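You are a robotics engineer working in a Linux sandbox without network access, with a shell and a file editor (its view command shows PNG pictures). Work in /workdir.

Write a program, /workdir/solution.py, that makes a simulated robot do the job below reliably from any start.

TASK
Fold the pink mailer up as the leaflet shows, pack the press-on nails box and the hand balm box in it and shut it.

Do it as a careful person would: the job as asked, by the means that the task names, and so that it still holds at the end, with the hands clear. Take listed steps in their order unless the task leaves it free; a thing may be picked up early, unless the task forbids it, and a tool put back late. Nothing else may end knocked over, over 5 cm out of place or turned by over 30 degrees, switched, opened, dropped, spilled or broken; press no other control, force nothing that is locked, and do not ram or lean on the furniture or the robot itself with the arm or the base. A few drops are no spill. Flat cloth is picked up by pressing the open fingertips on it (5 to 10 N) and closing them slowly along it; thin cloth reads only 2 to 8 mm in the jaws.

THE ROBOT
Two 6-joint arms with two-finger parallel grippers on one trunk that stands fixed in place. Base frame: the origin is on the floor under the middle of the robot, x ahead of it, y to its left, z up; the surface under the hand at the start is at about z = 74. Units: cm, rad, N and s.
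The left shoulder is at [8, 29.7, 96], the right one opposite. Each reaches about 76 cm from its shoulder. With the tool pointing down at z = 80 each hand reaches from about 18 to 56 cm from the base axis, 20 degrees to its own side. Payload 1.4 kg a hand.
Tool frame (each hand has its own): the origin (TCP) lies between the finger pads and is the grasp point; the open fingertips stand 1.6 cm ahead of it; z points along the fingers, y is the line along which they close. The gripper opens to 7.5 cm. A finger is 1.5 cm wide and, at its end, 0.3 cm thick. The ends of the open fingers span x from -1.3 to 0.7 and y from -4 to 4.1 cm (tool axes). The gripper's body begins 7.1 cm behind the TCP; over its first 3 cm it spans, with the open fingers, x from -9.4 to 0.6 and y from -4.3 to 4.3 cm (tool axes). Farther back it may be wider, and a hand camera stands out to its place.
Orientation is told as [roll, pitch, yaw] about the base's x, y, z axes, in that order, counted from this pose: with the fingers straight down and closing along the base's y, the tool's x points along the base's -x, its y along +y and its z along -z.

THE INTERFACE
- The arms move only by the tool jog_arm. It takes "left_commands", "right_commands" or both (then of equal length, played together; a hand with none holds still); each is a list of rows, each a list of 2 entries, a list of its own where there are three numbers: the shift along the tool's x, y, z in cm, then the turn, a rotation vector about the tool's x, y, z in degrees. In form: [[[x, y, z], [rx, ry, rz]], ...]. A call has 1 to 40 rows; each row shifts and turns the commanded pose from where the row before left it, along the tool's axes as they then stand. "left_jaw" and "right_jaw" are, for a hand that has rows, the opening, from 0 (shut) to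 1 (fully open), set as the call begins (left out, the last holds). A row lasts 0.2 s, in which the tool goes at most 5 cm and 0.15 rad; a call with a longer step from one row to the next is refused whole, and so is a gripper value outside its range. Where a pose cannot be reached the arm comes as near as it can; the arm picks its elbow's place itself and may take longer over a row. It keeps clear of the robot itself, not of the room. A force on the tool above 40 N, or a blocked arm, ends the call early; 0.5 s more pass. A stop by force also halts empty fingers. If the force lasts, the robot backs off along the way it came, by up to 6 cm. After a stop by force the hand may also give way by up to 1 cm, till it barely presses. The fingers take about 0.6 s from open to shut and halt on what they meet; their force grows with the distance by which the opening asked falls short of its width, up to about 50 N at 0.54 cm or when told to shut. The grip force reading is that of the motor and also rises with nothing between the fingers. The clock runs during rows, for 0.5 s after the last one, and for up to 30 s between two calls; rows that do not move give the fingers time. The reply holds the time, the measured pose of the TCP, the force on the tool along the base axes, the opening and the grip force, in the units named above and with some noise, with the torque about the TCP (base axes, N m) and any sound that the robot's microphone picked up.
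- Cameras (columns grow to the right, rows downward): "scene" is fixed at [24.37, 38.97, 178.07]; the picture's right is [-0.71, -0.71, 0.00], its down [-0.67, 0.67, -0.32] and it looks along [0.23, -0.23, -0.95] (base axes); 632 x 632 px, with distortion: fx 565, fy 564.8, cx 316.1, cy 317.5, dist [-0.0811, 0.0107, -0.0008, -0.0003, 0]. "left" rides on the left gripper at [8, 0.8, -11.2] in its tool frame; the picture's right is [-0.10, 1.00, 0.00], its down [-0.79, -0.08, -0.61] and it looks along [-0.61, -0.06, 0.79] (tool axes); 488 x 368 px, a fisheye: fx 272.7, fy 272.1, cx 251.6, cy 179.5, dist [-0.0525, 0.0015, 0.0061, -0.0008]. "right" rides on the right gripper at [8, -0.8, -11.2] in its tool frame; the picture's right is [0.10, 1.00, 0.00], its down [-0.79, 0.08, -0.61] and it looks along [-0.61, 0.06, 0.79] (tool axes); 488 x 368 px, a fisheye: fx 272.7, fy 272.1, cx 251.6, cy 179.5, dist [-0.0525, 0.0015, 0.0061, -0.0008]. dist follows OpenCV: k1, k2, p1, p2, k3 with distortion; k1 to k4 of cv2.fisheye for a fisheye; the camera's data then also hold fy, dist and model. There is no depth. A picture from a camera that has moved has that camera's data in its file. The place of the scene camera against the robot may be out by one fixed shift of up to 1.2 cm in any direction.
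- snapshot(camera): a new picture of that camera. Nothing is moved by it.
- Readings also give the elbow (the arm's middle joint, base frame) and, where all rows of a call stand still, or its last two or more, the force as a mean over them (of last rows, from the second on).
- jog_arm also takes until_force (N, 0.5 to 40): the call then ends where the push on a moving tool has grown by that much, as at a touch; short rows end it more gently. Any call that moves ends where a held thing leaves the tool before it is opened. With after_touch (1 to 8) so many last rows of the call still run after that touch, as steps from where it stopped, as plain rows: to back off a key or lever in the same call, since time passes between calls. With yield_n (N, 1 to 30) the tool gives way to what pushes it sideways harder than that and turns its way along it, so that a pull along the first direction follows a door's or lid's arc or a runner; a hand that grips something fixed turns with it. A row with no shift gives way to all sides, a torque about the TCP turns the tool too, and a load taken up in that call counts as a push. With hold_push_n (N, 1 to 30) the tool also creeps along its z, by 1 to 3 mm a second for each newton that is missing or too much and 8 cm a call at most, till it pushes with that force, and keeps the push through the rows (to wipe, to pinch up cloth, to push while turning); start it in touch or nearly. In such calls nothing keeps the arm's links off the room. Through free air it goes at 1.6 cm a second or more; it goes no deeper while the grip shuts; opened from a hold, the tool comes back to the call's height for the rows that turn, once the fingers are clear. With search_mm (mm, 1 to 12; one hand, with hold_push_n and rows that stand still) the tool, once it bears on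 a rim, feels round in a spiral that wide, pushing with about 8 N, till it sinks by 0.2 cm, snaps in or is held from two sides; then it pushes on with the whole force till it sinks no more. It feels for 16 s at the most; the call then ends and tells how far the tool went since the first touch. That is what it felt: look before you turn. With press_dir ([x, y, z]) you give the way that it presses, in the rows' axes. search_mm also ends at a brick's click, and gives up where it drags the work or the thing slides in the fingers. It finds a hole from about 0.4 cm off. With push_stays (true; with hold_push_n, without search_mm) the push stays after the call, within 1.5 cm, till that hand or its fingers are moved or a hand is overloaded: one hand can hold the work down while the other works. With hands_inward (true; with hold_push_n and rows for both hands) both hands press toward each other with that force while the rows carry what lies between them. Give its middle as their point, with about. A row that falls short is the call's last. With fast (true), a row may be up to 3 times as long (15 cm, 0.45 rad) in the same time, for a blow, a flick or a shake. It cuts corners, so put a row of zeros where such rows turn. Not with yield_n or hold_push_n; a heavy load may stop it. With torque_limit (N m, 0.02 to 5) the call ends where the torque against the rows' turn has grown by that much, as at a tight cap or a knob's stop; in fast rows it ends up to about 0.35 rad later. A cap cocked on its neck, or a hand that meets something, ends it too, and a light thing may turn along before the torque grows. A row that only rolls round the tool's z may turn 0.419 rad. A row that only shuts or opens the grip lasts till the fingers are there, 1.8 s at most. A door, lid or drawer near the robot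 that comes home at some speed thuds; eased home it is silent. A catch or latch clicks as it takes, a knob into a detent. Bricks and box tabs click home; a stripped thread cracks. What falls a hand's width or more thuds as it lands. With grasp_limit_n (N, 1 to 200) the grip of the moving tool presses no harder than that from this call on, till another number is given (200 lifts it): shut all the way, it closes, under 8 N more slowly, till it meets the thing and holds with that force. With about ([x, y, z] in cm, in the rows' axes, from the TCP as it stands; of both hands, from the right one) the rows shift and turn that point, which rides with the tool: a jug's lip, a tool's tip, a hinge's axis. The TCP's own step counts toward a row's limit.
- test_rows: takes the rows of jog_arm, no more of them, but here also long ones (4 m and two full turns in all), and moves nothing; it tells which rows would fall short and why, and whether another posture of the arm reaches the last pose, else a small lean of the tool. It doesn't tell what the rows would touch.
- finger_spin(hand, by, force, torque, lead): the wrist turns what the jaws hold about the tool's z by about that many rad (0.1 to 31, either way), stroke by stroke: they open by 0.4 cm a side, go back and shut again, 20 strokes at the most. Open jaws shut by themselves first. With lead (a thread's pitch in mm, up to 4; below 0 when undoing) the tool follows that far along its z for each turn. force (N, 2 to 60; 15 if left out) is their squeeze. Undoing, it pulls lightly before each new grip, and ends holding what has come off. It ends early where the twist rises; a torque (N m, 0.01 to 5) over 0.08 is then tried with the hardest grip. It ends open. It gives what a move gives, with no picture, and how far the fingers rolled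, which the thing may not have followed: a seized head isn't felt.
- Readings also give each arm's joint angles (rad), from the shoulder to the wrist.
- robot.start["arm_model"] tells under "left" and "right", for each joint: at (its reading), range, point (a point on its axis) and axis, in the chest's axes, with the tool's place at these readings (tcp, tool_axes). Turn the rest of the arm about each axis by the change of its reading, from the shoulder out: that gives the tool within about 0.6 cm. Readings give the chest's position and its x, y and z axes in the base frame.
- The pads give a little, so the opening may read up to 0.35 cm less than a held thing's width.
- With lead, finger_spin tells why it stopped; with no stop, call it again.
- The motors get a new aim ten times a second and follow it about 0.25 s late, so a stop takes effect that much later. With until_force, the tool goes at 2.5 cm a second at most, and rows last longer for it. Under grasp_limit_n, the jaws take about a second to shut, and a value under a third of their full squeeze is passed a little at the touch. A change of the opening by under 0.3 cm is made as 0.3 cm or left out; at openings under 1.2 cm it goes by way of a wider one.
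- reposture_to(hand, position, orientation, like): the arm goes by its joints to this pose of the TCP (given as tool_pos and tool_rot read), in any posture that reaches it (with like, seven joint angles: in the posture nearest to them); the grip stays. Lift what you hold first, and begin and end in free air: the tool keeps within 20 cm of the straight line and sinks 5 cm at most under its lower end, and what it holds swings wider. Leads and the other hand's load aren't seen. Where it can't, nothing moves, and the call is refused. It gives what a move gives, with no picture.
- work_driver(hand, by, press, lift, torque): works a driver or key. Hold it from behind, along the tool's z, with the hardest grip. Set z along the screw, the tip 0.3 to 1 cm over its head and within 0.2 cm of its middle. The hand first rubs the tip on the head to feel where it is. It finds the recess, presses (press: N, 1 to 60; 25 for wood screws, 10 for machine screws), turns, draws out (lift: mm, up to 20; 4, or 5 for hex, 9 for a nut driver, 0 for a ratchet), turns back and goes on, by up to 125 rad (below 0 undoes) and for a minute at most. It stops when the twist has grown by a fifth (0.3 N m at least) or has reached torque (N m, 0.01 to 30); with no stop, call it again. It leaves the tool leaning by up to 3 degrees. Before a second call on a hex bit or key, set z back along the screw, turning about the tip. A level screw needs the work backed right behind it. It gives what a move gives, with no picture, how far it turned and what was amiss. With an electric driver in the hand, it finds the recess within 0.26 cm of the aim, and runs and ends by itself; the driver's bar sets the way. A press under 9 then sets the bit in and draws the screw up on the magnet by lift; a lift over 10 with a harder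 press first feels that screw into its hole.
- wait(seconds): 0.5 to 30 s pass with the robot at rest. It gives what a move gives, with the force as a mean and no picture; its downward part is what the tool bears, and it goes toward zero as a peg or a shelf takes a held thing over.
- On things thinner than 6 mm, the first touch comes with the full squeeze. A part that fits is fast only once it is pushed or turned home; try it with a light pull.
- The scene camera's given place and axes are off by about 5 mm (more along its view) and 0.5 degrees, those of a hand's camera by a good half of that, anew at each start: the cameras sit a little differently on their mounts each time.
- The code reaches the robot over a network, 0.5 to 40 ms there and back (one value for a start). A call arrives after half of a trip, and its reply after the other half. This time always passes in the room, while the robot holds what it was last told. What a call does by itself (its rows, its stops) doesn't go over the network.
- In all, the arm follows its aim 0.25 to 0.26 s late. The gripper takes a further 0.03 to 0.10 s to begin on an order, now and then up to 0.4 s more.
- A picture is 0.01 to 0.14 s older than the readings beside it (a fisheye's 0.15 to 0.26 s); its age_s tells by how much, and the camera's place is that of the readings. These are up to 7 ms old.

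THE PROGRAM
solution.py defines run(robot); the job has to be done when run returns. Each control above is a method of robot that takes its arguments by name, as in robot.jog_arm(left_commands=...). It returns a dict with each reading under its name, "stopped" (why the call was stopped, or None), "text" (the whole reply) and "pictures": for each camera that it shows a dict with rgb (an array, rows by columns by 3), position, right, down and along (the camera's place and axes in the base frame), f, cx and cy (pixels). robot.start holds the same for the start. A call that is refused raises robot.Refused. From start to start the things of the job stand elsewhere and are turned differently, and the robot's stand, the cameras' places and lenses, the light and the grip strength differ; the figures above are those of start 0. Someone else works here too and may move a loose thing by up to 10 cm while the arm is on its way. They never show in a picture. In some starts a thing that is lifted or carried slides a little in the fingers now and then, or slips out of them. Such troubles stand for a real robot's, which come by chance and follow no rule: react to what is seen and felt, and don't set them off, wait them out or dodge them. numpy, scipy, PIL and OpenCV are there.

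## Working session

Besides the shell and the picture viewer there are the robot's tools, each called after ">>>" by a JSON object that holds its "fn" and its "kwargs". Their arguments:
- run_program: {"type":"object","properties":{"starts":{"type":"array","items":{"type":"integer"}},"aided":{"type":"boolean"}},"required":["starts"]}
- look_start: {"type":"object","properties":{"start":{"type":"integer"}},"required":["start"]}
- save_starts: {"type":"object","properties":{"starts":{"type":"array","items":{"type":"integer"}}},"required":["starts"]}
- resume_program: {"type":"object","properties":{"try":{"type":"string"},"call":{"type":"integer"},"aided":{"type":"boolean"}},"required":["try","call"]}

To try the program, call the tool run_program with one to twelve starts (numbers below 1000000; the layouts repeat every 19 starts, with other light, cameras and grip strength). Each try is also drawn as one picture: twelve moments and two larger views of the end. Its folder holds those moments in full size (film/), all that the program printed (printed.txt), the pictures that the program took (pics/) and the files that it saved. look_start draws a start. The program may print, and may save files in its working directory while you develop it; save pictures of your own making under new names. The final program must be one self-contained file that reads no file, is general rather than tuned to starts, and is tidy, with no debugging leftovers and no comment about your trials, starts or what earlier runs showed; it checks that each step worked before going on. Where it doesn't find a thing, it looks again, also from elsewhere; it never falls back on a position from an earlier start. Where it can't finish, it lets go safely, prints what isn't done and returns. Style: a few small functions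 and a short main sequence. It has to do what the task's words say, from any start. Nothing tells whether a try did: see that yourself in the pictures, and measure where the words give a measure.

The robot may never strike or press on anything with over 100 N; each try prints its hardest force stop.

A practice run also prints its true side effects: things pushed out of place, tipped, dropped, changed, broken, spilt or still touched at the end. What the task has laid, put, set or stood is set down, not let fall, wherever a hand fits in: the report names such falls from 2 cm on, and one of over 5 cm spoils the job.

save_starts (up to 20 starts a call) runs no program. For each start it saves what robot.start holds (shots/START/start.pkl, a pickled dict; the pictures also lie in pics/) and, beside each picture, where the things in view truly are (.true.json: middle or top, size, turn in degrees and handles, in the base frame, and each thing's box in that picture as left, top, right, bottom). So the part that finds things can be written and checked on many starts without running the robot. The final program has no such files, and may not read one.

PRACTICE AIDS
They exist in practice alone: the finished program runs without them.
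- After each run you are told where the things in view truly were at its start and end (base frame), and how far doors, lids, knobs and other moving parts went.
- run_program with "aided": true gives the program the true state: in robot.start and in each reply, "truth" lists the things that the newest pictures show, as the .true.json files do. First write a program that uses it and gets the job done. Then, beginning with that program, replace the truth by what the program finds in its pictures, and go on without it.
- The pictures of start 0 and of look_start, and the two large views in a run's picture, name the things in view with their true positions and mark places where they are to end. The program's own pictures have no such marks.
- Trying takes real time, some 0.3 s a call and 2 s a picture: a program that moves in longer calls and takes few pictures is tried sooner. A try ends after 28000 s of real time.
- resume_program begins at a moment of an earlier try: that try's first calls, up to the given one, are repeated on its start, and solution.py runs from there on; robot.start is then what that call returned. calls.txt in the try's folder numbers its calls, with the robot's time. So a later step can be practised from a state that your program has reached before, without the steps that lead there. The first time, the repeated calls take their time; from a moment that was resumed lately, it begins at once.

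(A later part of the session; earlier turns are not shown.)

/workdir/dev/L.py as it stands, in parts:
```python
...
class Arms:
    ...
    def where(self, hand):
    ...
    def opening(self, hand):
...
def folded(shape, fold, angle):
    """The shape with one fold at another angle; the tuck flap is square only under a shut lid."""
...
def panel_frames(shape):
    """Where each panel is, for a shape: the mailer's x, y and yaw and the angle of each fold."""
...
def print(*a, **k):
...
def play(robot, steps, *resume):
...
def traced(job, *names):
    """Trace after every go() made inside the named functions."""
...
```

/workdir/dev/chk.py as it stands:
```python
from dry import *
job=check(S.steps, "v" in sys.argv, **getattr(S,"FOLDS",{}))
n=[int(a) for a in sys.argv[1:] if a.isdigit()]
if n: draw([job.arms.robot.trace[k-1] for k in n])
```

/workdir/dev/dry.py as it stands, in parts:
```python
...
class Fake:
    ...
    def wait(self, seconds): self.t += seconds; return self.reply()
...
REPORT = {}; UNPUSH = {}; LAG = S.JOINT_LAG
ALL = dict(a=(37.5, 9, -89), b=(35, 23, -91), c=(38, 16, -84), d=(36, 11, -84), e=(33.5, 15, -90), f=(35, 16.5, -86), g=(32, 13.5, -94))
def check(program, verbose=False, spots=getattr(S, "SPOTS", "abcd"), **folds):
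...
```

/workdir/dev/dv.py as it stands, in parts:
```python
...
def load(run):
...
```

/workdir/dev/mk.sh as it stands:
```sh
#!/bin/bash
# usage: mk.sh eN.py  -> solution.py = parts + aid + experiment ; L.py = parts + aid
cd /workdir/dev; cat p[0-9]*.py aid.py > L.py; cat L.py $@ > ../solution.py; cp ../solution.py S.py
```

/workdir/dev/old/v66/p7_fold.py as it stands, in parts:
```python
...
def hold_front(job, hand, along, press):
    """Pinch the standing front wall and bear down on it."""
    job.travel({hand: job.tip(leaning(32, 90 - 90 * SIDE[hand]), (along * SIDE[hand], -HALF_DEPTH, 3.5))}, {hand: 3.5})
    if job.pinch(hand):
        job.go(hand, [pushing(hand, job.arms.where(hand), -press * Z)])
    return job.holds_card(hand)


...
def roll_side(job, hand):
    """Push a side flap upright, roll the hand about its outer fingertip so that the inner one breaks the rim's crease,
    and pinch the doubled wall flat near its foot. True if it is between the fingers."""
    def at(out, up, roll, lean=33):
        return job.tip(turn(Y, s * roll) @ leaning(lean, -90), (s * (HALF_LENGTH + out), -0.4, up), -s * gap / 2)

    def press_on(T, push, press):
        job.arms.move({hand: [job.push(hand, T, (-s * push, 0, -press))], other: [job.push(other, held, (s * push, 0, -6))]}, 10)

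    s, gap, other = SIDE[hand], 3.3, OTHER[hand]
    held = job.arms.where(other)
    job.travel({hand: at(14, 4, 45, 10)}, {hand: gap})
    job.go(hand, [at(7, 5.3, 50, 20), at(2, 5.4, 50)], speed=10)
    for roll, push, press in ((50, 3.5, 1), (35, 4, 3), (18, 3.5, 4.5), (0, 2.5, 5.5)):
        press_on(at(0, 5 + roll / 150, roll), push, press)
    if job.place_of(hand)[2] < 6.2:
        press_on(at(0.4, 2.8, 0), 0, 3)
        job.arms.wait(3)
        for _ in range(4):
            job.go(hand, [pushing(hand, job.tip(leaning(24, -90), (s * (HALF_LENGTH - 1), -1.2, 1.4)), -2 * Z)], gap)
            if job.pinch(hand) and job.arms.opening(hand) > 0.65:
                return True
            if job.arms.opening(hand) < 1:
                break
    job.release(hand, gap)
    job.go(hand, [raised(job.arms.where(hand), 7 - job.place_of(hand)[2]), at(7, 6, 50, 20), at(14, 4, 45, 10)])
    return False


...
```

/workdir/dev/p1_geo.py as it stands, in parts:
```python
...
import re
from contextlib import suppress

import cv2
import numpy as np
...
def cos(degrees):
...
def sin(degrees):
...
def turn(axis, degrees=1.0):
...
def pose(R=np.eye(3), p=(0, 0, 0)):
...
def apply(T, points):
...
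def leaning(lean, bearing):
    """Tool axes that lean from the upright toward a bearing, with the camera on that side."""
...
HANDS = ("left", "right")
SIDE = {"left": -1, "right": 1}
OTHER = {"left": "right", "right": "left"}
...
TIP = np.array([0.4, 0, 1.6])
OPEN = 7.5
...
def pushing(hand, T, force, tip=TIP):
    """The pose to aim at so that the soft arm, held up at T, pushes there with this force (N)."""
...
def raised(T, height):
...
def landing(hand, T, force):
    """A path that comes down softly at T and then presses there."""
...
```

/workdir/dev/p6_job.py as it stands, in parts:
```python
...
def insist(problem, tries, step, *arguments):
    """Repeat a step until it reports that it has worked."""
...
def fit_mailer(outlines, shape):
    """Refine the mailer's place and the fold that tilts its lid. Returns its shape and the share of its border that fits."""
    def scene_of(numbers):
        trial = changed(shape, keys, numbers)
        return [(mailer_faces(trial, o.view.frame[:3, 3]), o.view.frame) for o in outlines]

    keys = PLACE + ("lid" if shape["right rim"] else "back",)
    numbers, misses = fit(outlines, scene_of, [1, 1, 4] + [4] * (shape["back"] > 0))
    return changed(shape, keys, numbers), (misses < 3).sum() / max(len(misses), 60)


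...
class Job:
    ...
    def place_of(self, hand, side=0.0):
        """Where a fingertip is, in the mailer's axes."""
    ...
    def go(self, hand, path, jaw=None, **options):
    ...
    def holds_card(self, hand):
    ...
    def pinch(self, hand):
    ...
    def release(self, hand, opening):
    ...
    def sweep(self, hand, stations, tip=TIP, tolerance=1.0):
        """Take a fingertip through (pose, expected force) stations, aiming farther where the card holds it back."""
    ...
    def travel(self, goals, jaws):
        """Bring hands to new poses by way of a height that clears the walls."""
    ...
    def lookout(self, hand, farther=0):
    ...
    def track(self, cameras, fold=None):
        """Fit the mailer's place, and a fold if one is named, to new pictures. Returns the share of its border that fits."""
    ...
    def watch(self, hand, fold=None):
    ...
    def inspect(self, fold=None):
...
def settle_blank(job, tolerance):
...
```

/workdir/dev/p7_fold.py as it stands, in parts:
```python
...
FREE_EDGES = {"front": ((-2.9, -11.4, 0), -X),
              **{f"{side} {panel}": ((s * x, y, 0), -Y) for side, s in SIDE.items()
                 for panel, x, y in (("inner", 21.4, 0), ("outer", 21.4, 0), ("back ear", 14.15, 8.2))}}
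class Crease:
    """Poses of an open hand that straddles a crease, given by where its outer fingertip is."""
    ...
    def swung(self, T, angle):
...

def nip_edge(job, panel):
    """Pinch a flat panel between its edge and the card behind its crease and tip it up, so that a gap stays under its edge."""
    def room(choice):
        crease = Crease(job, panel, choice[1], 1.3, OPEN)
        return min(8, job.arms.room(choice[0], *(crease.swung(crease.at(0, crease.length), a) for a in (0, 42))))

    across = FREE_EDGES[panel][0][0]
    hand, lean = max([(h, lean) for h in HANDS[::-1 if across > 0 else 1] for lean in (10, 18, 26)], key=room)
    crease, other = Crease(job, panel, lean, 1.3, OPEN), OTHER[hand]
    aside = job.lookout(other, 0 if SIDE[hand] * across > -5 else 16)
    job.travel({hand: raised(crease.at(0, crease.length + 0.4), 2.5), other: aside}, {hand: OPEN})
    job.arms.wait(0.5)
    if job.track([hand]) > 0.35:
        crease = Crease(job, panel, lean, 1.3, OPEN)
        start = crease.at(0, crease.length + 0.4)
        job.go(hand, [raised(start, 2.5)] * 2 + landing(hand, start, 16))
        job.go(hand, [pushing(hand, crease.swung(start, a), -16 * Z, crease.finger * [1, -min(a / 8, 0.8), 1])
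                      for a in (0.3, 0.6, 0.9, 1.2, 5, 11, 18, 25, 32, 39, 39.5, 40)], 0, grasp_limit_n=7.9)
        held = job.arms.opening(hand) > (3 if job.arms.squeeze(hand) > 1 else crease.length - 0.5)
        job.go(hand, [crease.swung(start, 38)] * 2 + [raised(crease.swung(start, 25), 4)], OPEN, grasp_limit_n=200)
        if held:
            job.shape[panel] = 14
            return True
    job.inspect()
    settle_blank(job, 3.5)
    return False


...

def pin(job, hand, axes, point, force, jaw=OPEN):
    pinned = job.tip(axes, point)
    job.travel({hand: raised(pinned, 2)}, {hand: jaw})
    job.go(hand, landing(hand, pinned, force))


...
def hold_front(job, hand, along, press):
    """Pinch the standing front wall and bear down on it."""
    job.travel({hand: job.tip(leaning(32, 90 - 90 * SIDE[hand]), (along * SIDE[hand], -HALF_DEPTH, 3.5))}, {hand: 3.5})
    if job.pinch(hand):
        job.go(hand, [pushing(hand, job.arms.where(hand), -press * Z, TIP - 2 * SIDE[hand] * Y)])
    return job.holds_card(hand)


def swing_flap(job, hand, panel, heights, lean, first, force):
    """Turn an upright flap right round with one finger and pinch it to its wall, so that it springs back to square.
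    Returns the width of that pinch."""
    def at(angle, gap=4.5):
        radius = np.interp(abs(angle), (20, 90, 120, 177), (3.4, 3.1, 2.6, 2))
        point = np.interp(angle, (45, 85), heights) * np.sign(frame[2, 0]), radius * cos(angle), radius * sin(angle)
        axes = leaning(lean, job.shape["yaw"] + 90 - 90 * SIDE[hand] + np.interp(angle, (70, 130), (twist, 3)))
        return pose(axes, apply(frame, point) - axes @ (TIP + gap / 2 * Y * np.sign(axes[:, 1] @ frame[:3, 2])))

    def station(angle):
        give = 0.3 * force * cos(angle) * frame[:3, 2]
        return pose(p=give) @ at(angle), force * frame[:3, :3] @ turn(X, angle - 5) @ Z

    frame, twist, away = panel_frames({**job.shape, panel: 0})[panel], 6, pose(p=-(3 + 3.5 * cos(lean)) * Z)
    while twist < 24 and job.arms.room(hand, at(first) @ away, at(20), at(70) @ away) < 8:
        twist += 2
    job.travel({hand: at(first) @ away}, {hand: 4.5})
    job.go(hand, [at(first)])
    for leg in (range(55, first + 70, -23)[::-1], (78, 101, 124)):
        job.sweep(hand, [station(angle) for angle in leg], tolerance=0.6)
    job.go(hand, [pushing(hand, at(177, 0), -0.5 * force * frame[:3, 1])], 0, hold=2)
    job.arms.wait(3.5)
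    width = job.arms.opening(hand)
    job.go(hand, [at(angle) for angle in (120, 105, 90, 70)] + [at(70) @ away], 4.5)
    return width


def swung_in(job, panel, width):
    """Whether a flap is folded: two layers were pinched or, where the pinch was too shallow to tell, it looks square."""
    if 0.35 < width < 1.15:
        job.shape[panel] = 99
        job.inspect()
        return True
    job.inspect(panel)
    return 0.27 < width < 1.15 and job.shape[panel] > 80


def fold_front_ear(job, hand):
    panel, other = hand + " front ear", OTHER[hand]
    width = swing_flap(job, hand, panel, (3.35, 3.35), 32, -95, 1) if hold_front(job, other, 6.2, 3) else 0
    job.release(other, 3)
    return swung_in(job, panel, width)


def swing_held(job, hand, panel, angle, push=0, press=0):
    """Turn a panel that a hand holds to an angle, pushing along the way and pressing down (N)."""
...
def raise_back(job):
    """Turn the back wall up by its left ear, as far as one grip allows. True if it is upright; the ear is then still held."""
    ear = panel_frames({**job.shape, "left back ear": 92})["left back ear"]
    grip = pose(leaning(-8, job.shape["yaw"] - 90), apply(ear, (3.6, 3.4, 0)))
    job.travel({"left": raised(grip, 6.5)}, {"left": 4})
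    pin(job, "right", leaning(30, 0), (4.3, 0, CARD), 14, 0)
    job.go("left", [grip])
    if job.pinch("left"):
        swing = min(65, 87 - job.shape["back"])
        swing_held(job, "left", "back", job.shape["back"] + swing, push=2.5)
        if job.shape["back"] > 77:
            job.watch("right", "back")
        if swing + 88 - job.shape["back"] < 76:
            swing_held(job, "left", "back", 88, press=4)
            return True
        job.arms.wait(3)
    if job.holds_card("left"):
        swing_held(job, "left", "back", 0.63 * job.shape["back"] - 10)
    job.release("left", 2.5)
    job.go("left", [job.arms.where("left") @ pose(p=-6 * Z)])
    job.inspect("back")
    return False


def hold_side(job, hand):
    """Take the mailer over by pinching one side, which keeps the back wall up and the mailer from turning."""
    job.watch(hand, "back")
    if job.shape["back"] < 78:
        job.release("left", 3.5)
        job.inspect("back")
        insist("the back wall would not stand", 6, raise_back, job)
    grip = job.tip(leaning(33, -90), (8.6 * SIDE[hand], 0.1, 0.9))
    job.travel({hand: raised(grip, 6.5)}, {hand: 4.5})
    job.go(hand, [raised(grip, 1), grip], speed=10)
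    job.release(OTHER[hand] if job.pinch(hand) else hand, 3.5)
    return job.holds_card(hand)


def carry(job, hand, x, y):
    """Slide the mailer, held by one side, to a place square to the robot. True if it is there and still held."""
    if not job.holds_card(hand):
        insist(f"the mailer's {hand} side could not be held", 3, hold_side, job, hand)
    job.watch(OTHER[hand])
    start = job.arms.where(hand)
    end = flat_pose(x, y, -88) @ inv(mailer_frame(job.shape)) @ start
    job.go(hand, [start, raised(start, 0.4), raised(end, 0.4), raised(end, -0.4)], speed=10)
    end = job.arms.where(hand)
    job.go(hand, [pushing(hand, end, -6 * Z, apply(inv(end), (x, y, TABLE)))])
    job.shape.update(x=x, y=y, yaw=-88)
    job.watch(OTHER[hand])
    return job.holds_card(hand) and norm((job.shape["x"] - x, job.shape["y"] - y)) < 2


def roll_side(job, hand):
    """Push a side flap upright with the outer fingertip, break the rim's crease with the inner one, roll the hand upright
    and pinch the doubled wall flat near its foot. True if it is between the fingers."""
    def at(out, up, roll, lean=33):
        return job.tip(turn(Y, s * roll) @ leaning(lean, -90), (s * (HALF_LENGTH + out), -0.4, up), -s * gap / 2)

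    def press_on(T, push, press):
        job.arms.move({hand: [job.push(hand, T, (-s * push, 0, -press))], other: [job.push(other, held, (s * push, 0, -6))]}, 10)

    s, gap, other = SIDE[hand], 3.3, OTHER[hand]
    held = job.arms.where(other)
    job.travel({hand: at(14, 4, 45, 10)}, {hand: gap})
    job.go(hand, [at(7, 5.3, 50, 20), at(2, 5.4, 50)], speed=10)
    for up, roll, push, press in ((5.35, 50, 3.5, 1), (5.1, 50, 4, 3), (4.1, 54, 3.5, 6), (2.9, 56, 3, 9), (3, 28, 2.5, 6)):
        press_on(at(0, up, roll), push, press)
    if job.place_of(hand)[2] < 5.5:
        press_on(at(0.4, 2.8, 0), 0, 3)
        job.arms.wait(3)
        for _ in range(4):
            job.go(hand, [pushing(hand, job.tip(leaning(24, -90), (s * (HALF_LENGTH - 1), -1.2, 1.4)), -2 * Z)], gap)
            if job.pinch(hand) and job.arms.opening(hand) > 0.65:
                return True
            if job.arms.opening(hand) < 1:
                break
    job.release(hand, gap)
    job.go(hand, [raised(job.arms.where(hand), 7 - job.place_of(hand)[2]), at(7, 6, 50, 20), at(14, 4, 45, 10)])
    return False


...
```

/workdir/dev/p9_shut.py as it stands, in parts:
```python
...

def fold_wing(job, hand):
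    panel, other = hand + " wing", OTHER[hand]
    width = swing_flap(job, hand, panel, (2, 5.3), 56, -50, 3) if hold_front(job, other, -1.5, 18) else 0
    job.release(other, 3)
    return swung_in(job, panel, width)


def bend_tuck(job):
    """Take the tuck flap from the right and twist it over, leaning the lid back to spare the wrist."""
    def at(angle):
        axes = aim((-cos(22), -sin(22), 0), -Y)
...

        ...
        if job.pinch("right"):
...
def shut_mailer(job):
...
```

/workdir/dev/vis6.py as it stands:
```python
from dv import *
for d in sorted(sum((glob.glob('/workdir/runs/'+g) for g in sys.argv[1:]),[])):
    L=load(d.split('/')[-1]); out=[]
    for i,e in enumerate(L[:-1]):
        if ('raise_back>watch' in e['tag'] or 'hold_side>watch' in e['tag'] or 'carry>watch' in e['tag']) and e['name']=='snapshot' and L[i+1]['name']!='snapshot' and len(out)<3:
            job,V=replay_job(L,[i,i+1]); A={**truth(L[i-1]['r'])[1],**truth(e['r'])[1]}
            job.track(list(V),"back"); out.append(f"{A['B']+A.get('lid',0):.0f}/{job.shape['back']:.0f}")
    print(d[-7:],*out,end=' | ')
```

```bash
cd /workdir/dev
python3 - <<'EOF'
def sub(f,a,b):
    s=open(f).read(); assert s.count(a)==1,(f,a,s.count(a)); open(f,'w').write(s.replace(a,b))
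sub('p6_job.py','"lid" if shape["right rim"] else','"lid" if shape["left rim"] else')
sub('p1_geo.py','from contextlib import suppress\n','from contextlib import suppress\nfrom itertools import cycle\n')
f='p7_fold.py'
s=open(f).read()
a=s.index('def nip_edge'); b=s.index('def pin(')
s=s[:a]+'''def nip_edge(job, panel, tilts):
    """Pinch a flat panel between its edge and the card behind its crease and tip it up, so that a gap stays under its edge."""
    def room(choice):
        crease = Crease(job, panel, choice[1], tilt, OPEN)
        return min(8, job.arms.room(choice[0], *(crease.swung(crease.at(0, crease.length), a) for a in (0, 42))))

    def tip_up(angles, grip):
        path = [pushing(hand, crease.swung(start, a), -16 * Z, crease.finger * [1, -min(a / 8, 0.8), 1]) for a in angles]
        return job.go(hand, path, 0, grasp_limit_n=grip)

    across, tilt = FREE_EDGES[panel][0][0], next(tilts) + (panel == "front")
    hand, lean = max([(h, lean) for h in HANDS[::-1 if across > 0 else 1] for lean in (10, 18, 26)], key=room)
    crease, other = Crease(job, panel, lean, tilt, OPEN), OTHER[hand]
    aside = job.lookout(other, 0 if SIDE[hand] * across > -5 else 16)
    job.travel({hand: raised(crease.at(0, crease.length + 0.4), 2.5), other: aside}, {hand: OPEN})
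    job.arms.wait(0.5)
    if job.track([hand]) > 0.35:
        crease = Crease(job, panel, lean, tilt, OPEN)
        start = crease.at(0, crease.length + 0.4)
        job.go(hand, [raised(start, 2.5)] * 2 + landing(hand, start, 16))
        held = tip_up((0.3, 0.6, 0.9, 1.2, 5, 8), 7.9) and tip_up((13, 19, 25, 32, 39, 39.5, 40), 12) and job.arms.opening(hand) > 3
        job.go(hand, [crease.swung(start, 38)] * 2 + [raised(crease.swung(start, 25), 4)], OPEN, grasp_limit_n=200)
        if held:
            job.shape[panel] = 14
            return True
    job.inspect()
    settle_blank(job, 3.5)
    return False


def lift_edge(job, panel):
    insist(f"the {panel} panel would not lift", 15, nip_edge, job, panel, cycle((1.3, 1.3, 2.4, 0.3, 3.3)))


'''+s[b:]
open(f,'w').write(s)
sub(f,'''        if swing + 88 - job.shape["back"] < 76:
            swing_held(job, "left", "back", 88, press=4)''','''        if swing + 89 - job.shape["back"] < 71:
            swing_held(job, "left", "back", 89, press=4)''')
sub(f,'''def hold_side(job, hand):
    """Take the mailer over by pinching one side, which keeps the back wall up and the mailer from turning."""
    job.watch(hand, "back")
    if job.shape["back"] < 78:
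''','''def back_stands(job, hand):
    """Look with a hand's camera whether the back wall is upright; a locked side wall keeps it so."""
    job.watch(hand, None if job.shape["left rim"] else "back")
    return job.shape["back"] > 83


def hold_side(job, hand):
    """Take the mailer over by pinching one side, which keeps the back wall up and the mailer from turning."""
    if not back_stands(job, hand):
''')
sub(f,'leaning(33, -90), (8.6 * SIDE[hand], 0.1, 0.9)','leaning(35, -90), (8.6 * SIDE[hand], 0.8, 0.9)')
sub(f,'''    job.watch(OTHER[hand])
    start = job.arms.where(hand)
''','''    if not back_stands(job, OTHER[hand]):
        job.release(hand, 3.5)
        return False
    start = job.arms.where(hand)
''')
sub(f,'''    """Push a side flap upright with the outer fingertip, break the rim's crease with the inner one, roll the hand upright
    and pinch''','''    """Push a side flap upright, roll the hand about its outer fingertip so that the inner one breaks the rim's crease,
    and pinch''')
sub(f,'''at(7, 5.3, 50, 20), at(2, 5.4, 50)], speed=10)
    for up, roll, push, press in ((5.35, 50, 3.5, 1), (5.1, 50, 4, 3), (4.1, 54, 3.5, 6), (2.9, 56, 3, 9), (3, 28, 2.5, 6)):
        press_on(at(0, up, roll), push, press)
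    if job.place_of(hand)[2] < 5.5:''','''at(7, 5.2, 50, 20), at(2, 5.1, 50)], speed=10)
    for roll, push, press in ((50, 4.5, 1.5), (35, 4.5, 3), (18, 3.5, 4.5), (0, 2.5, 5.5)):
        press_on(at(0, 5.1, roll), push, press)
    if job.place_of(hand)[2] < 6.2:''')
s=open(f).read()
a=s.index('def swing_flap'); b=s.index('def swung_in')
s=s[:a]+'''def swing_flap(job, hand, panel, height, lean, first, force):
    """Turn an upright flap right round with one finger and pinch it to its wall, so that it springs back to square.
    Returns the width of that pinch."""
    def at(angle, gap=4.5):
        radius = np.interp(abs(angle), (20, 90, 120, 177), (3.4, 3.1, 2.6, 2))
        point = height * np.sign(frame[2, 0]), radius * cos(angle), radius * sin(angle)
        axes = leaning(lean, job.shape["yaw"] + 90 - 90 * SIDE[hand] + np.interp(angle, (70, 130), (twist, 3)))
        return pose(axes, apply(frame, point) - axes @ (TIP + gap / 2 * Y * np.sign(axes[:, 1] @ frame[:3, 2])))

    frame, twist, away = panel_frames({**job.shape, panel: 0})[panel], 6, pose(p=-(3 + 3.5 * cos(lean)) * Z)
    while twist < 24 and job.arms.room(hand, at(first) @ away, at(20), at(70) @ away) < 8:
        twist += 2
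    job.travel({hand: at(first) @ away}, {hand: 4.5})
    job.go(hand, [at(first)])
    job.sweep(hand, [(at(a), force * frame[:3, :3] @ turn(X, a - 5) @ Z) for a in range(124, first + 60, -23)[::-1]], tolerance=0.8)
    job.go(hand, [pushing(hand, at(177, 0), -0.5 * force * frame[:3, 1])], 0, hold=2)
    job.arms.wait(3.5)
    width = job.arms.opening(hand)
    job.go(hand, [at(angle) for angle in (120, 105, 90, 70)] + [at(70) @ away], 4.5)
    return width


'''+s[b:]
open(f,'w').write(s)
sub(f,'(3.35, 3.35), 32','3.35, 32')
sub(f,', -press * Z, TIP - 2 * SIDE[hand] * Y)])',', -press * Z)])')
f='p9_shut.py'
s=open(f).read()
a=s.index('def fold_wing'); b=s.index('def bend_tuck')
s=s[:a]+'''def twist_wing(job, hand):
    """Take a wing from above and turn it well forward, so that it stays half folded. True if it was held throughout."""
    panel, away = hand + " wing", pose(p=-7 * Z)
    axes = leaning(38, job.shape["yaw"] + 90 - SIDE[hand] * (90 + job.shape[panel]))
    grip = pose(axes, apply(panel_frames(job.shape)[panel], (-6.3 * SIDE[hand], 2.3, 0)) - axes @ TIP)
    job.travel({hand: grip @ away}, {hand: 4.5})
    job.go(hand, [grip])
    if job.pinch(hand):
        swing_held(job, hand, panel, 110)
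        job.arms.wait(3)
        swing_held(job, hand, panel, 62)
    held = job.holds_card(hand)
    job.release(hand, 4.5)
    job.go(hand, [job.arms.where(hand) @ away, grip @ away])
    return held


def fold_wing(job, hand):
    panel, other = hand + " wing", OTHER[hand]
    ready = hold_front(job, other, 1, 14) and twist_wing(job, hand)
    width = swing_flap(job, hand, panel, 4, 56, 15, 2.5) if ready else 0
    job.release(other, 3)
    return swung_in(job, panel, width)


'''+s[b:]
open(f,'w').write(s)
EOF
grep -n "ok pack green" ../runs/069_start13/out.txt | cut -c1-40; python3 - <<'EOF'
import pickle
L=pickle.load(open('/workdir/runs/069_start13/log.pkl','rb'))
for i in range(408,422): print(i+1,L[i]['tag'],L[i]['name'])
EOF
cat > e9.py <<'EOF'


SPOTS = "efgh"
FOLDS = dict(front=90, back=90, **{f"{h}_{p}": 90 for h in HANDS for p in ("outer", "rim", "inner", "front_ear", "back_ear")})
def steps(job):
    if "robot_dev" not in sys.modules: traced(job, "fold_wing", "close_lid")
    shut_mailer(job)


def run(robot):
    play(robot, steps, "069_start13", 418)
EOF
sed -i 's/g=(32, 13.5, -94))/g=(32, 13.5, -94), h=(37, 14, -88))/' dry.py
./mk.sh e9.py; python3 chk.py | grep -E "plate|J[0-9]|hands|table|time|Error|wing" | cut -c1-200
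```

```text
27:@@ 413 t=496.4 ok pack green | est 33
409 pack>bring_box>wrapped jog_arm
410 pack>track>look snapshot
411 pack>track>look snapshot
412 pack>track>look snapshot
413 pack>see_box>see_box snapshot
414 inspect>travel>wrapped jog_arm
415 inspect>travel>wrapped jog_arm
416 inspect>track>look snapshot
417 inspect>track>look snapshot
418 inspect>track>look snapshot
419 fold_wing>hold_front>travel jog_arm
420 fold_wing>hold_front>travel jog_arm
421 fold_wing>hold_front>pinch jog_arm
422 fold_wing>hold_front>pinch snapshot
#50 twist_wing:8>swing_held:4(1) L>tuck:fing=1.7h21
#61 twist_wing:10>swing_held:4(1) L>tuck:fing=1.7h0
#78 fold_wing:3>swing_flap:12>travel:8(1) lJ6=8.4h
#80 fold_wing:3>swing_flap:12>travel:9(1) lJ6=8.4h
#84 swing_flap:14>sweep:5(1) L>left wing:fing=2.4h0
#89 fold_wing:3>swing_flap:15(1) L>tuck:fing=1.0h2 L>left wing:fing=2.4h2
#159 twist_wing:8>swing_held:4(2) hands=1.7e R>tuck:fing=1.8h21
#170 twist_wing:10>swing_held:4(2) R>tuck:fing=1.8g0
#193 swing_flap:14>sweep:5(2) R>right wing:fing=2.2h0
#198 fold_wing:3>swing_flap:15(2) R>tuck:fing=1.1h2 R>right wing:fing=2.2h2
#268 logged:1>bend_tuck:12(1) R>right wing:fing=0.4g14 rJ4=6.5g
#274 logged:1>bend_tuck:15(1) R>right wing:fing=0.1g0
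#338 tuck_in:9>swing_held:4(1) L>tuck:fing=2.5h4 L>tuck:body=2.5h7 L>lid:body=0.5h9 L>tuck:motor=0.4h10
time 138
```

```bash
cd /workdir/dev; cat > ed.py <<'EOF'
def sub(f,a,b):
    s=open(f).read(); assert s.count(a)==1,(f,a,s.count(a)); open(f,'w').write(s.replace(a,b))
def between(f,a,b,new):
    s=open(f).read(); open(f,'w').write(s[:s.index(a)]+new+s[s.index(b):])
EOF
python3 - <<'EOF'
from ed import *
f='p7_fold.py'
sub(f,'height, lean, first, force):','height, lean, force, first, *angles):')
sub(f,'for a in range(124, first + 60, -23)[::-1]]','for a in (*angles, 78, 101, 124)]')
sub(f,'3.35, 32, -95, 1)','3.35, 32, 1, -95, -14, 9, 32, 55)')
f='p9_shut.py'
sub(f,'4, 56, 15, 2.5)','4, 56, 2.5, 32)')
sub(f,'leaning(38,','leaning(48,'); sub(f,'2.3, 0))','2.8, 0))'); sub(f,'panel, 110)','panel, 108)'); sub(f,'other, 1, 14','other, 2.5, 14')
EOF
./mk.sh e9.py; python3 chk.py v | grep -E "plate|J[0-9]|hands|table|time|Error|twist|swing_flap" | cut -c1-200
```

```text
#21 fold_wing:2>twist_wing:5>travel:8(1) lJ6=-0.5g
#23 fold_wing:2>twist_wing:5>travel:9(1) lJ6=-0.5g
#25 fold_wing:2>twist_wing:6(1) lJ6=5.0g
#29 twist_wing:7>pinch:1(1) L>left wing:tip=2.4h3 L>left wing:fing=1.2h3 lJ6=11.0g
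#51 twist_wing:8>swing_held:4(1) L>left wing:tip=2.4h2 L>left wing:fing=1.2h1
#62 twist_wing:10>swing_held:4(1) L>left wing:tip=2.3h2 L>left wing:fing=1.2h1 R>front:tip=2.4h10 R>front:fing=1.1h10
#63 twist_wing:12>release:1(1) L>left wing:tip=2.3h0 L>left wing:fing=1.2h0 R>front:tip=2.4h0 R>front:fing=1.1h0
#76 fold_wing:2>twist_wing:13(1) lJ6=-0.5g
#78 fold_wing:3>swing_flap:12>travel:8(1) lJ6=2.6g
#80 fold_wing:3>swing_flap:12>travel:9(1) lJ6=8.1f
#84 swing_flap:14>sweep:5(1) L>left wing:tip=2.1h0 L>left wing:fing=2.4h0
#89 fold_wing:3>swing_flap:15(1) L>lid:tip=2.5h2 L>lid:fing=2.1h2 L>tuck:fing=1.0h2 L>left wing:fing=2.4h2
#95 fold_wing:3>swing_flap:18(1) L>left wing:fing=2.3h0 L>left wing:tip=1.6h3
#138 twist_wing:7>pinch:1(2) R>right wing:tip=2.4h3 R>right wing:fing=1.2h3
#160 twist_wing:8>swing_held:4(2) hands=1.5g R>right wing:tip=2.4h1 R>right wing:fing=1.2h0
#171 twist_wing:10>swing_held:4(2) L>front:tip=2.4h10 L>front:fing=1.2h10 R>right wing:tip=2.4h2 R>right wing:fing=1.2h2
#172 twist_wing:12>release:1(2) L>front:tip=2.4h0 L>front:fing=1.2h0 R>right wing:tip=2.3h0 R>right wing:fing=1.2h0
#193 swing_flap:14>sweep:5(2) R>right wing:tip=2.1h0 R>right wing:fing=2.2h0
#198 fold_wing:3>swing_flap:15(2) R>lid:tip=2.6h2 R>lid:fing=2.2h2 R>tuck:fing=1.1h2 R>right wing:fing=2.2h2
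#204 fold_wing:3>swing_flap:18(2) R>right wing:fing=2.4g0 R>right wing:tip=1.7h3
#268 logged:1>bend_tuck:12(1) R>tuck:tip=2.5h2 R>tuck:fing=1.6h12 R>lid:tip=0.5h14 R>lid:fing=1.0h14 R>right wing:fing=0.4g14 rJ4=6.5g
time 138
```

```bash
cd /workdir/dev; python3 - <<'EOF'
from ed import *
f='p9_shut.py'
sub(f,'leaning(48,','leaning(39,'); sub(f,'(-6.3 * SIDE[hand], 2.8, 0))','(-6.4 * SIDE[hand], 2.8, 0))'); sub(f,'other, 2.5, 14','other, 3.5, 14')
EOF
./mk.sh e9.py; python3 chk.py | grep -E "plate|J[0-9]|hands|table|time|Error|twist|hold_front" | cut -c1-200
```

```text
#20 fold_wing:2>twist_wing:5>travel:8(1) lJ6=9.5g
#22 fold_wing:2>twist_wing:5>travel:9(1) lJ6=9.5g
#50 twist_wing:8>swing_held:4(1) L>tuck:fing=0.8h21
#61 twist_wing:10>swing_held:4(1) L>tuck:fing=0.8h0
#75 fold_wing:2>twist_wing:13(1) lJ6=9.5g
#78 fold_wing:3>swing_flap:12>travel:8(1) lJ6=8.1f
#80 fold_wing:3>swing_flap:12>travel:9(1) lJ6=8.1f
#159 twist_wing:8>swing_held:4(2) R>tuck:fing=0.8h21
#170 twist_wing:10>swing_held:4(2) R>tuck:fing=0.8h0
#268 logged:1>bend_tuck:12(1) R>right wing:fing=0.4g14 rJ4=6.5g
time 138
```

```bash
cd /workdir; ls; ls dev; ls runs | tail -30; wc -l dev/p[0-9]*.py; cat dev/mk.sh
```

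```text
dev
o.sh
o2.sh
o3.sh
o4.sh
o5.sh
pics
runs
shots
solution.py
start0
v
L.py
L0.py
S.py
aid.py
aid0.py
b1.py
cal2.pkl
cal2.py
cal3.py
cal4.pkl
cal4.py
cal5.py
cal6.py
calls.py
chk.py
dry.py
dv.py
e10.py
e5.py
e6.py
e7.py
e8.py
e9.py
ed.py
mk.sh
n1.py
old
ov.py
p1_geo.py
p2_rig.py
p3_model.py
p4_see.py
p5_eyes.py
p6_job.py
p7_fold.py
p8_pack.py
p9_shut.py
r1.txt
r2.txt
r3.txt
r4.txt
robot_dev.py
roof.py
roof2.py
roof3.py
roof4.py
roof5.py
roof6.py
roof7.py
roof8.py
roof9.py
sheet.py
t.py
t2.py
t3.py
t4.py
t5.py
t6.py
t7.py
t8.py
t9.py
tb.py
vis1.pkl
vis1.py
vis2.py
vis3.py
vis4.py
vis5.py
vis6.py
w1.py
w2.py
w3.py
w4.py
063_start6
063_start7
063_start9
064_start1
065_start11
065_start12
065_start13
065_start15
065_start16
065_start18
065_start5
065_start8
066_start11
066_start13
066_start15
066_start16
066_start18
066_start5
066_start6
066_start8
067_start6
068_start6
069_start11
069_start13
069_start18
069_start2
069_start4
069_start5
069_start6
069_start9
  137 dev/p1_geo.py
   98 dev/p2_rig.py
   79 dev/p3_model.py
  137 dev/p4_see.py
   74 dev/p5_eyes.py
  210 dev/p6_job.py
  303 dev/p7_fold.py
  135 dev/p8_pack.py
  112 dev/p9_shut.py
 1285 total
#!/bin/bash
# usage: mk.sh eN.py  -> solution.py = parts + aid + experiment ; L.py = parts + aid
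cd /workdir/dev; cat p[0-9]*.py aid.py > L.py; cat L.py $@ > ../solution.py; cp ../solution.py S.py
```

```bash
cd /workdir/dev; cat p1_geo.py p2_rig.py
```

```text
"""Fold a die-cut mailer from its flat blank with two arms, pack two cartons in it and tuck its lid shut."""
import re
from contextlib import suppress
from itertools import cycle

import cv2
import numpy as np
from numpy.linalg import inv, norm
from scipy.ndimage import map_coordinates
from scipy.optimize import least_squares
from scipy.spatial.transform import Rotation

# ---------------------------------------------------------------- geometry

TABLE = 74.0
X, Y, Z = np.eye(3)
DOWN = np.diag([-1.0, 1.0, -1.0])


def unit(v):
    return np.asarray(v, float) / norm(v)


def cos(degrees):
    return np.cos(np.radians(degrees))


def sin(degrees):
    return np.sin(np.radians(degrees))


def turn(axis, degrees=1.0):
    return cv2.Rodrigues(np.radians(np.asarray(axis, float) * degrees))[0]


def turn_vector(R):
    return Rotation.from_matrix(R).as_rotvec(degrees=True)


def pose(R=np.eye(3), p=(0, 0, 0)):
    T = np.eye(4)
    T[:3, :3], T[:3, 3] = R, p
    return T


def flat_pose(x, y, yaw, z=TABLE):
    return pose(turn(Z, yaw), (x, y, z))


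def apply(T, points):
    return np.asarray(points, float) @ T[:3, :3].T + T[:3, 3]


def between(A, B, t):
    return pose(A[:3, :3] @ turn(turn_vector(A[:3, :3].T @ B[:3, :3]), t), A[:3, 3] * (1 - t) + B[:3, 3] * t)


def aim(fingers, camera_side):
    """Tool axes with the fingers along one direction and the camera toward another."""
    z = unit(fingers)
    y = unit(np.cross(z, camera_side))
    return np.array([np.cross(y, z), y, z]).T


def leaning(lean, bearing):
    """Tool axes that lean from the upright toward a bearing, with the camera on that side."""
    side = turn(Z, bearing) @ X
    return aim(-side * sin(lean) - Z * cos(lean), side * cos(lean) - Z * sin(lean))


# ---------------------------------------------------------------- arms

HANDS = ("left", "right")
SIDE = {"left": -1, "right": 1}
OTHER = {"left": "right", "right": "left"}
JOINT_LOW = np.degrees([-2.5, -1.536, 0.44, -1.536, 0.035, -2.059])
JOINT_HIGH = np.degrees([1.28, 2.059, 3.054, 1.536, 3.107, 2.059])
JOINT_LAG = np.array([0.25, 0.8, 0.6, 0.3, 0.28, 0.35])
JOINT_SAG = np.array([0, 0, 0.2, 0, 0, 0])
JOINT_STIFFNESS = np.array([80, 80, 80, 10, 10, 10])
UPPER_ARM, FOREARM, FOREARM_BEND = 26.4, np.hypot(24.5, 6.0), np.arctan2(6.0, 24.5)
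WRIST_TO_TCP = np.array([4.4, 0, 16.63])
FLANGE = turn(Y, 90)
TIP = np.array([0.4, 0, 1.6])
OPEN = 7.5


def shoulder(hand):
    return np.array([6, -30 * SIDE[hand], 96.0])


def forward(hand, q):
    s = SIDE[hand]
    R1 = turn(Z, s * q[0])
    R3 = R1 @ turn(Y, q[1] + q[2] - 90)
    R4 = R3 @ turn(Y, q[3])
    wrist = R1 @ [2 + UPPER_ARM * sin(q[1]), 0, UPPER_ARM * cos(q[1])] + R3 @ [24.5, 0, 6] + R4 @ [7.4, 0, 0]
    R = R4 @ turn(Z, s * (90 - q[4])) @ turn(X, s * q[5]) @ FLANGE
    return pose(R, shoulder(hand) + wrist + R @ WRIST_TO_TCP)


def inverse(hand, T):
    s = SIDE[hand]
    wrist = apply(T, -WRIST_TO_TCP) - shoulder(hand)
    yaw = np.arctan2(wrist[1], wrist[0])
    R = turn(Z, -np.degrees(yaw)) @ T[:3, :3] @ FLANGE.T
    pitch = np.arctan2(-R[0, 0], -R[2, 0]) + np.pi / 2
    swing, roll = np.arcsin(R[1, 0]), np.arctan2(-R[1, 2], R[1, 1])
    r, z = np.hypot(wrist[0], wrist[1]) - 2 - 7.4 * np.cos(pitch), wrist[2] + 7.4 * np.sin(pitch)
    elbow = np.arccos(np.clip((r * r + z * z - UPPER_ARM ** 2 - FOREARM ** 2) / (2 * UPPER_ARM * FOREARM), -1, 1))
    lift = np.arctan2(r, z) - np.arctan2(FOREARM * np.sin(elbow), UPPER_ARM + FOREARM * np.cos(elbow))
    elbow += FOREARM_BEND
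    return np.degrees([s * yaw, lift, elbow, pitch + np.pi / 2 - lift - elbow, np.pi / 2 - s * swing, s * roll])


def pushing(hand, T, force, tip=TIP):
    """The pose to aim at so that the soft arm, held up at T, pushes there with this force (N)."""
    q = inverse(hand, T)
    levers = [(apply(forward(hand, q + dq), tip) - apply(forward(hand, q - dq), tip)) / np.radians(200) for dq in np.eye(6)]
    return forward(hand, q + np.degrees(np.dot(levers, force) / JOINT_STIFFNESS))


def raised(T, height):
    return pose(p=height * Z) @ T


def landing(hand, T, force):
    """A path that comes down softly at T and then presses there."""
    return [raised(T, 1), raised(T, 0.45), T] + [pushing(hand, T, -f * Z) for f in np.linspace(0, force, int(force / 4) + 2)[1:]]


def reaching(hand, point, least=0):
    """The pose with the fingertips at a point, leaning toward the shoulder as far as the reach asks for."""
    out = (point - shoulder(hand)) * [1, 1, 0]
    lean = np.clip(2 * (norm(out) - 42), least, 45)
    axes = aim(unit(out) * sin(lean) - Z * cos(lean), -out)
    return pose(axes, point - axes @ TIP)


class Arms:
    """Moves both hands along true poses, making up for joint friction and joint offsets."""

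    def __init__(self, robot):
        self.robot, self.reply = robot, robot.start
        self.offset = {h: np.zeros(6) for h in HANDS}
        self.drive = {h: np.zeros(6) for h in HANDS}
        self.sent = {h: self.read_pose(h) for h in HANDS}
        self.goal = dict(self.sent)
        self.heard = ""

    def read_pose(self, hand):
        R = Rotation.from_euler("xyz", self.reply[hand + "_tool_rot"]).as_matrix() @ DOWN
        return pose(R, self.reply[hand + "_tool_pos"])

    def where(self, hand):
        return forward(hand, inverse(hand, self.read_pose(hand)) + self.offset[hand])

    def room(self, hand, *poses):
        """Degrees left to the nearest joint limit; below zero a pose is out of reach."""
        q = np.array([inverse(hand, T) for T in poses]) - self.offset[hand]
        return min((q - JOINT_LOW).min(), (JOINT_HIGH - q).min())

    def opening(self, hand):
        return self.reply[hand + "_gripper_width"]

    def squeeze(self, hand):
        return self.reply[hand + "_finger_force"]

    def set_offsets(self, offsets):
        for hand, offset in offsets.items():
            self.goal[hand] = forward(hand, inverse(hand, self.goal[hand]) + offset - self.offset[hand])
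            self.offset[hand] = offset

    def take(self, reply):
        self.reply = reply
        self.heard += reply["text"]

    def wait(self, seconds):
        self.take(self.robot.wait(seconds=seconds))

    def reposture(self, hand, T):
        rpy = Rotation.from_matrix(T[:3, :3] @ DOWN).as_euler("xyz")
        with suppress(self.robot.Refused):
            self.take(self.robot.reposture_to(hand=hand, position=T[:3, 3].tolist(), orientation=rpy.tolist()))
            self.sent[hand] = self.goal[hand] = T

    def command(self, hand, T):
        """The pose to ask for so that the hand, coming from its last goal, stops at T."""
        q = inverse(hand, T)
        self.drive[hand] = np.clip(self.drive[hand] + (q - inverse(hand, self.goal[hand])) / 0.3, -1, 1)
        self.goal[hand] = T
        return forward(hand, q - self.offset[hand] + JOINT_LAG * self.drive[hand] - JOINT_SAG)

    def row(self, hand, T):
        T = self.command(hand, T)
        step = inv(self.sent[hand]) @ T
        share = min(1, 4.9 / (norm(step[:3, 3]) + 1e-9), 8.5 / (norm(turn_vector(step[:3, :3])) + 1e-9))
        step = between(np.eye(4), step, share)
        self.sent[hand] = self.sent[hand] @ step
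        return [step[:3, 3].tolist(), turn_vector(step[:3, :3]).tolist()]

    def move(self, paths, speed=18.0, jaws=None, hold=0, **options):
        """Run each hand through its list of poses (cm/s); jaws gives openings in cm. False if cut short."""
        points = {}
        for hand, path in paths.items():
            points[hand] = []
            for A, B in zip([self.goal[hand]] + path, path or [self.goal[hand]]):
                step = inv(A) @ B
                n = int(max(norm(step[:3, 3]) * 5 / speed, norm(turn_vector(step[:3, :3])) / 7.5)) + 1
                points[hand] += [between(A, B, (k + 1) / n) for k in range(n)]
        count = max(map(len, points.values()), default=0) + hold
        options.update({h + "_jaw": width / 7.5 for h, width in (jaws or {}).items()})
        done = 0
        while done < count:
            rows = {h + "_commands": [self.row(h, p[min(k, len(p) - 1)]) for k in range(done, min(done + 40, count))]
                    for h, p in points.items()}
            self.take(self.robot.jog_arm(**rows, **options))
            stopped = self.reply["stopped"] or ""
            let_go = re.search(r"row (\d+).*held thing", stopped)
            done += int(let_go[1]) if let_go else 40
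            if let_go:
                points, count = {hand: points.get(hand, [self.goal[hand]]) for hand in HANDS}, max(count, done + 1)
                self.rest(HANDS)
            elif stopped or "out of reach" in self.reply["text"]:
                self.rest(HANDS if stopped else points)
                return False
        return True

    def rest(self, hands):
        """After a call that was cut short, aim the hands at where they are."""
        stopped = self.reply["stopped"]
        for hand in hands:
            if not stopped:
                self.reposture(hand, self.read_pose(hand))
            self.sent[hand], self.goal[hand] = self.read_pose(hand), self.where(hand)
```

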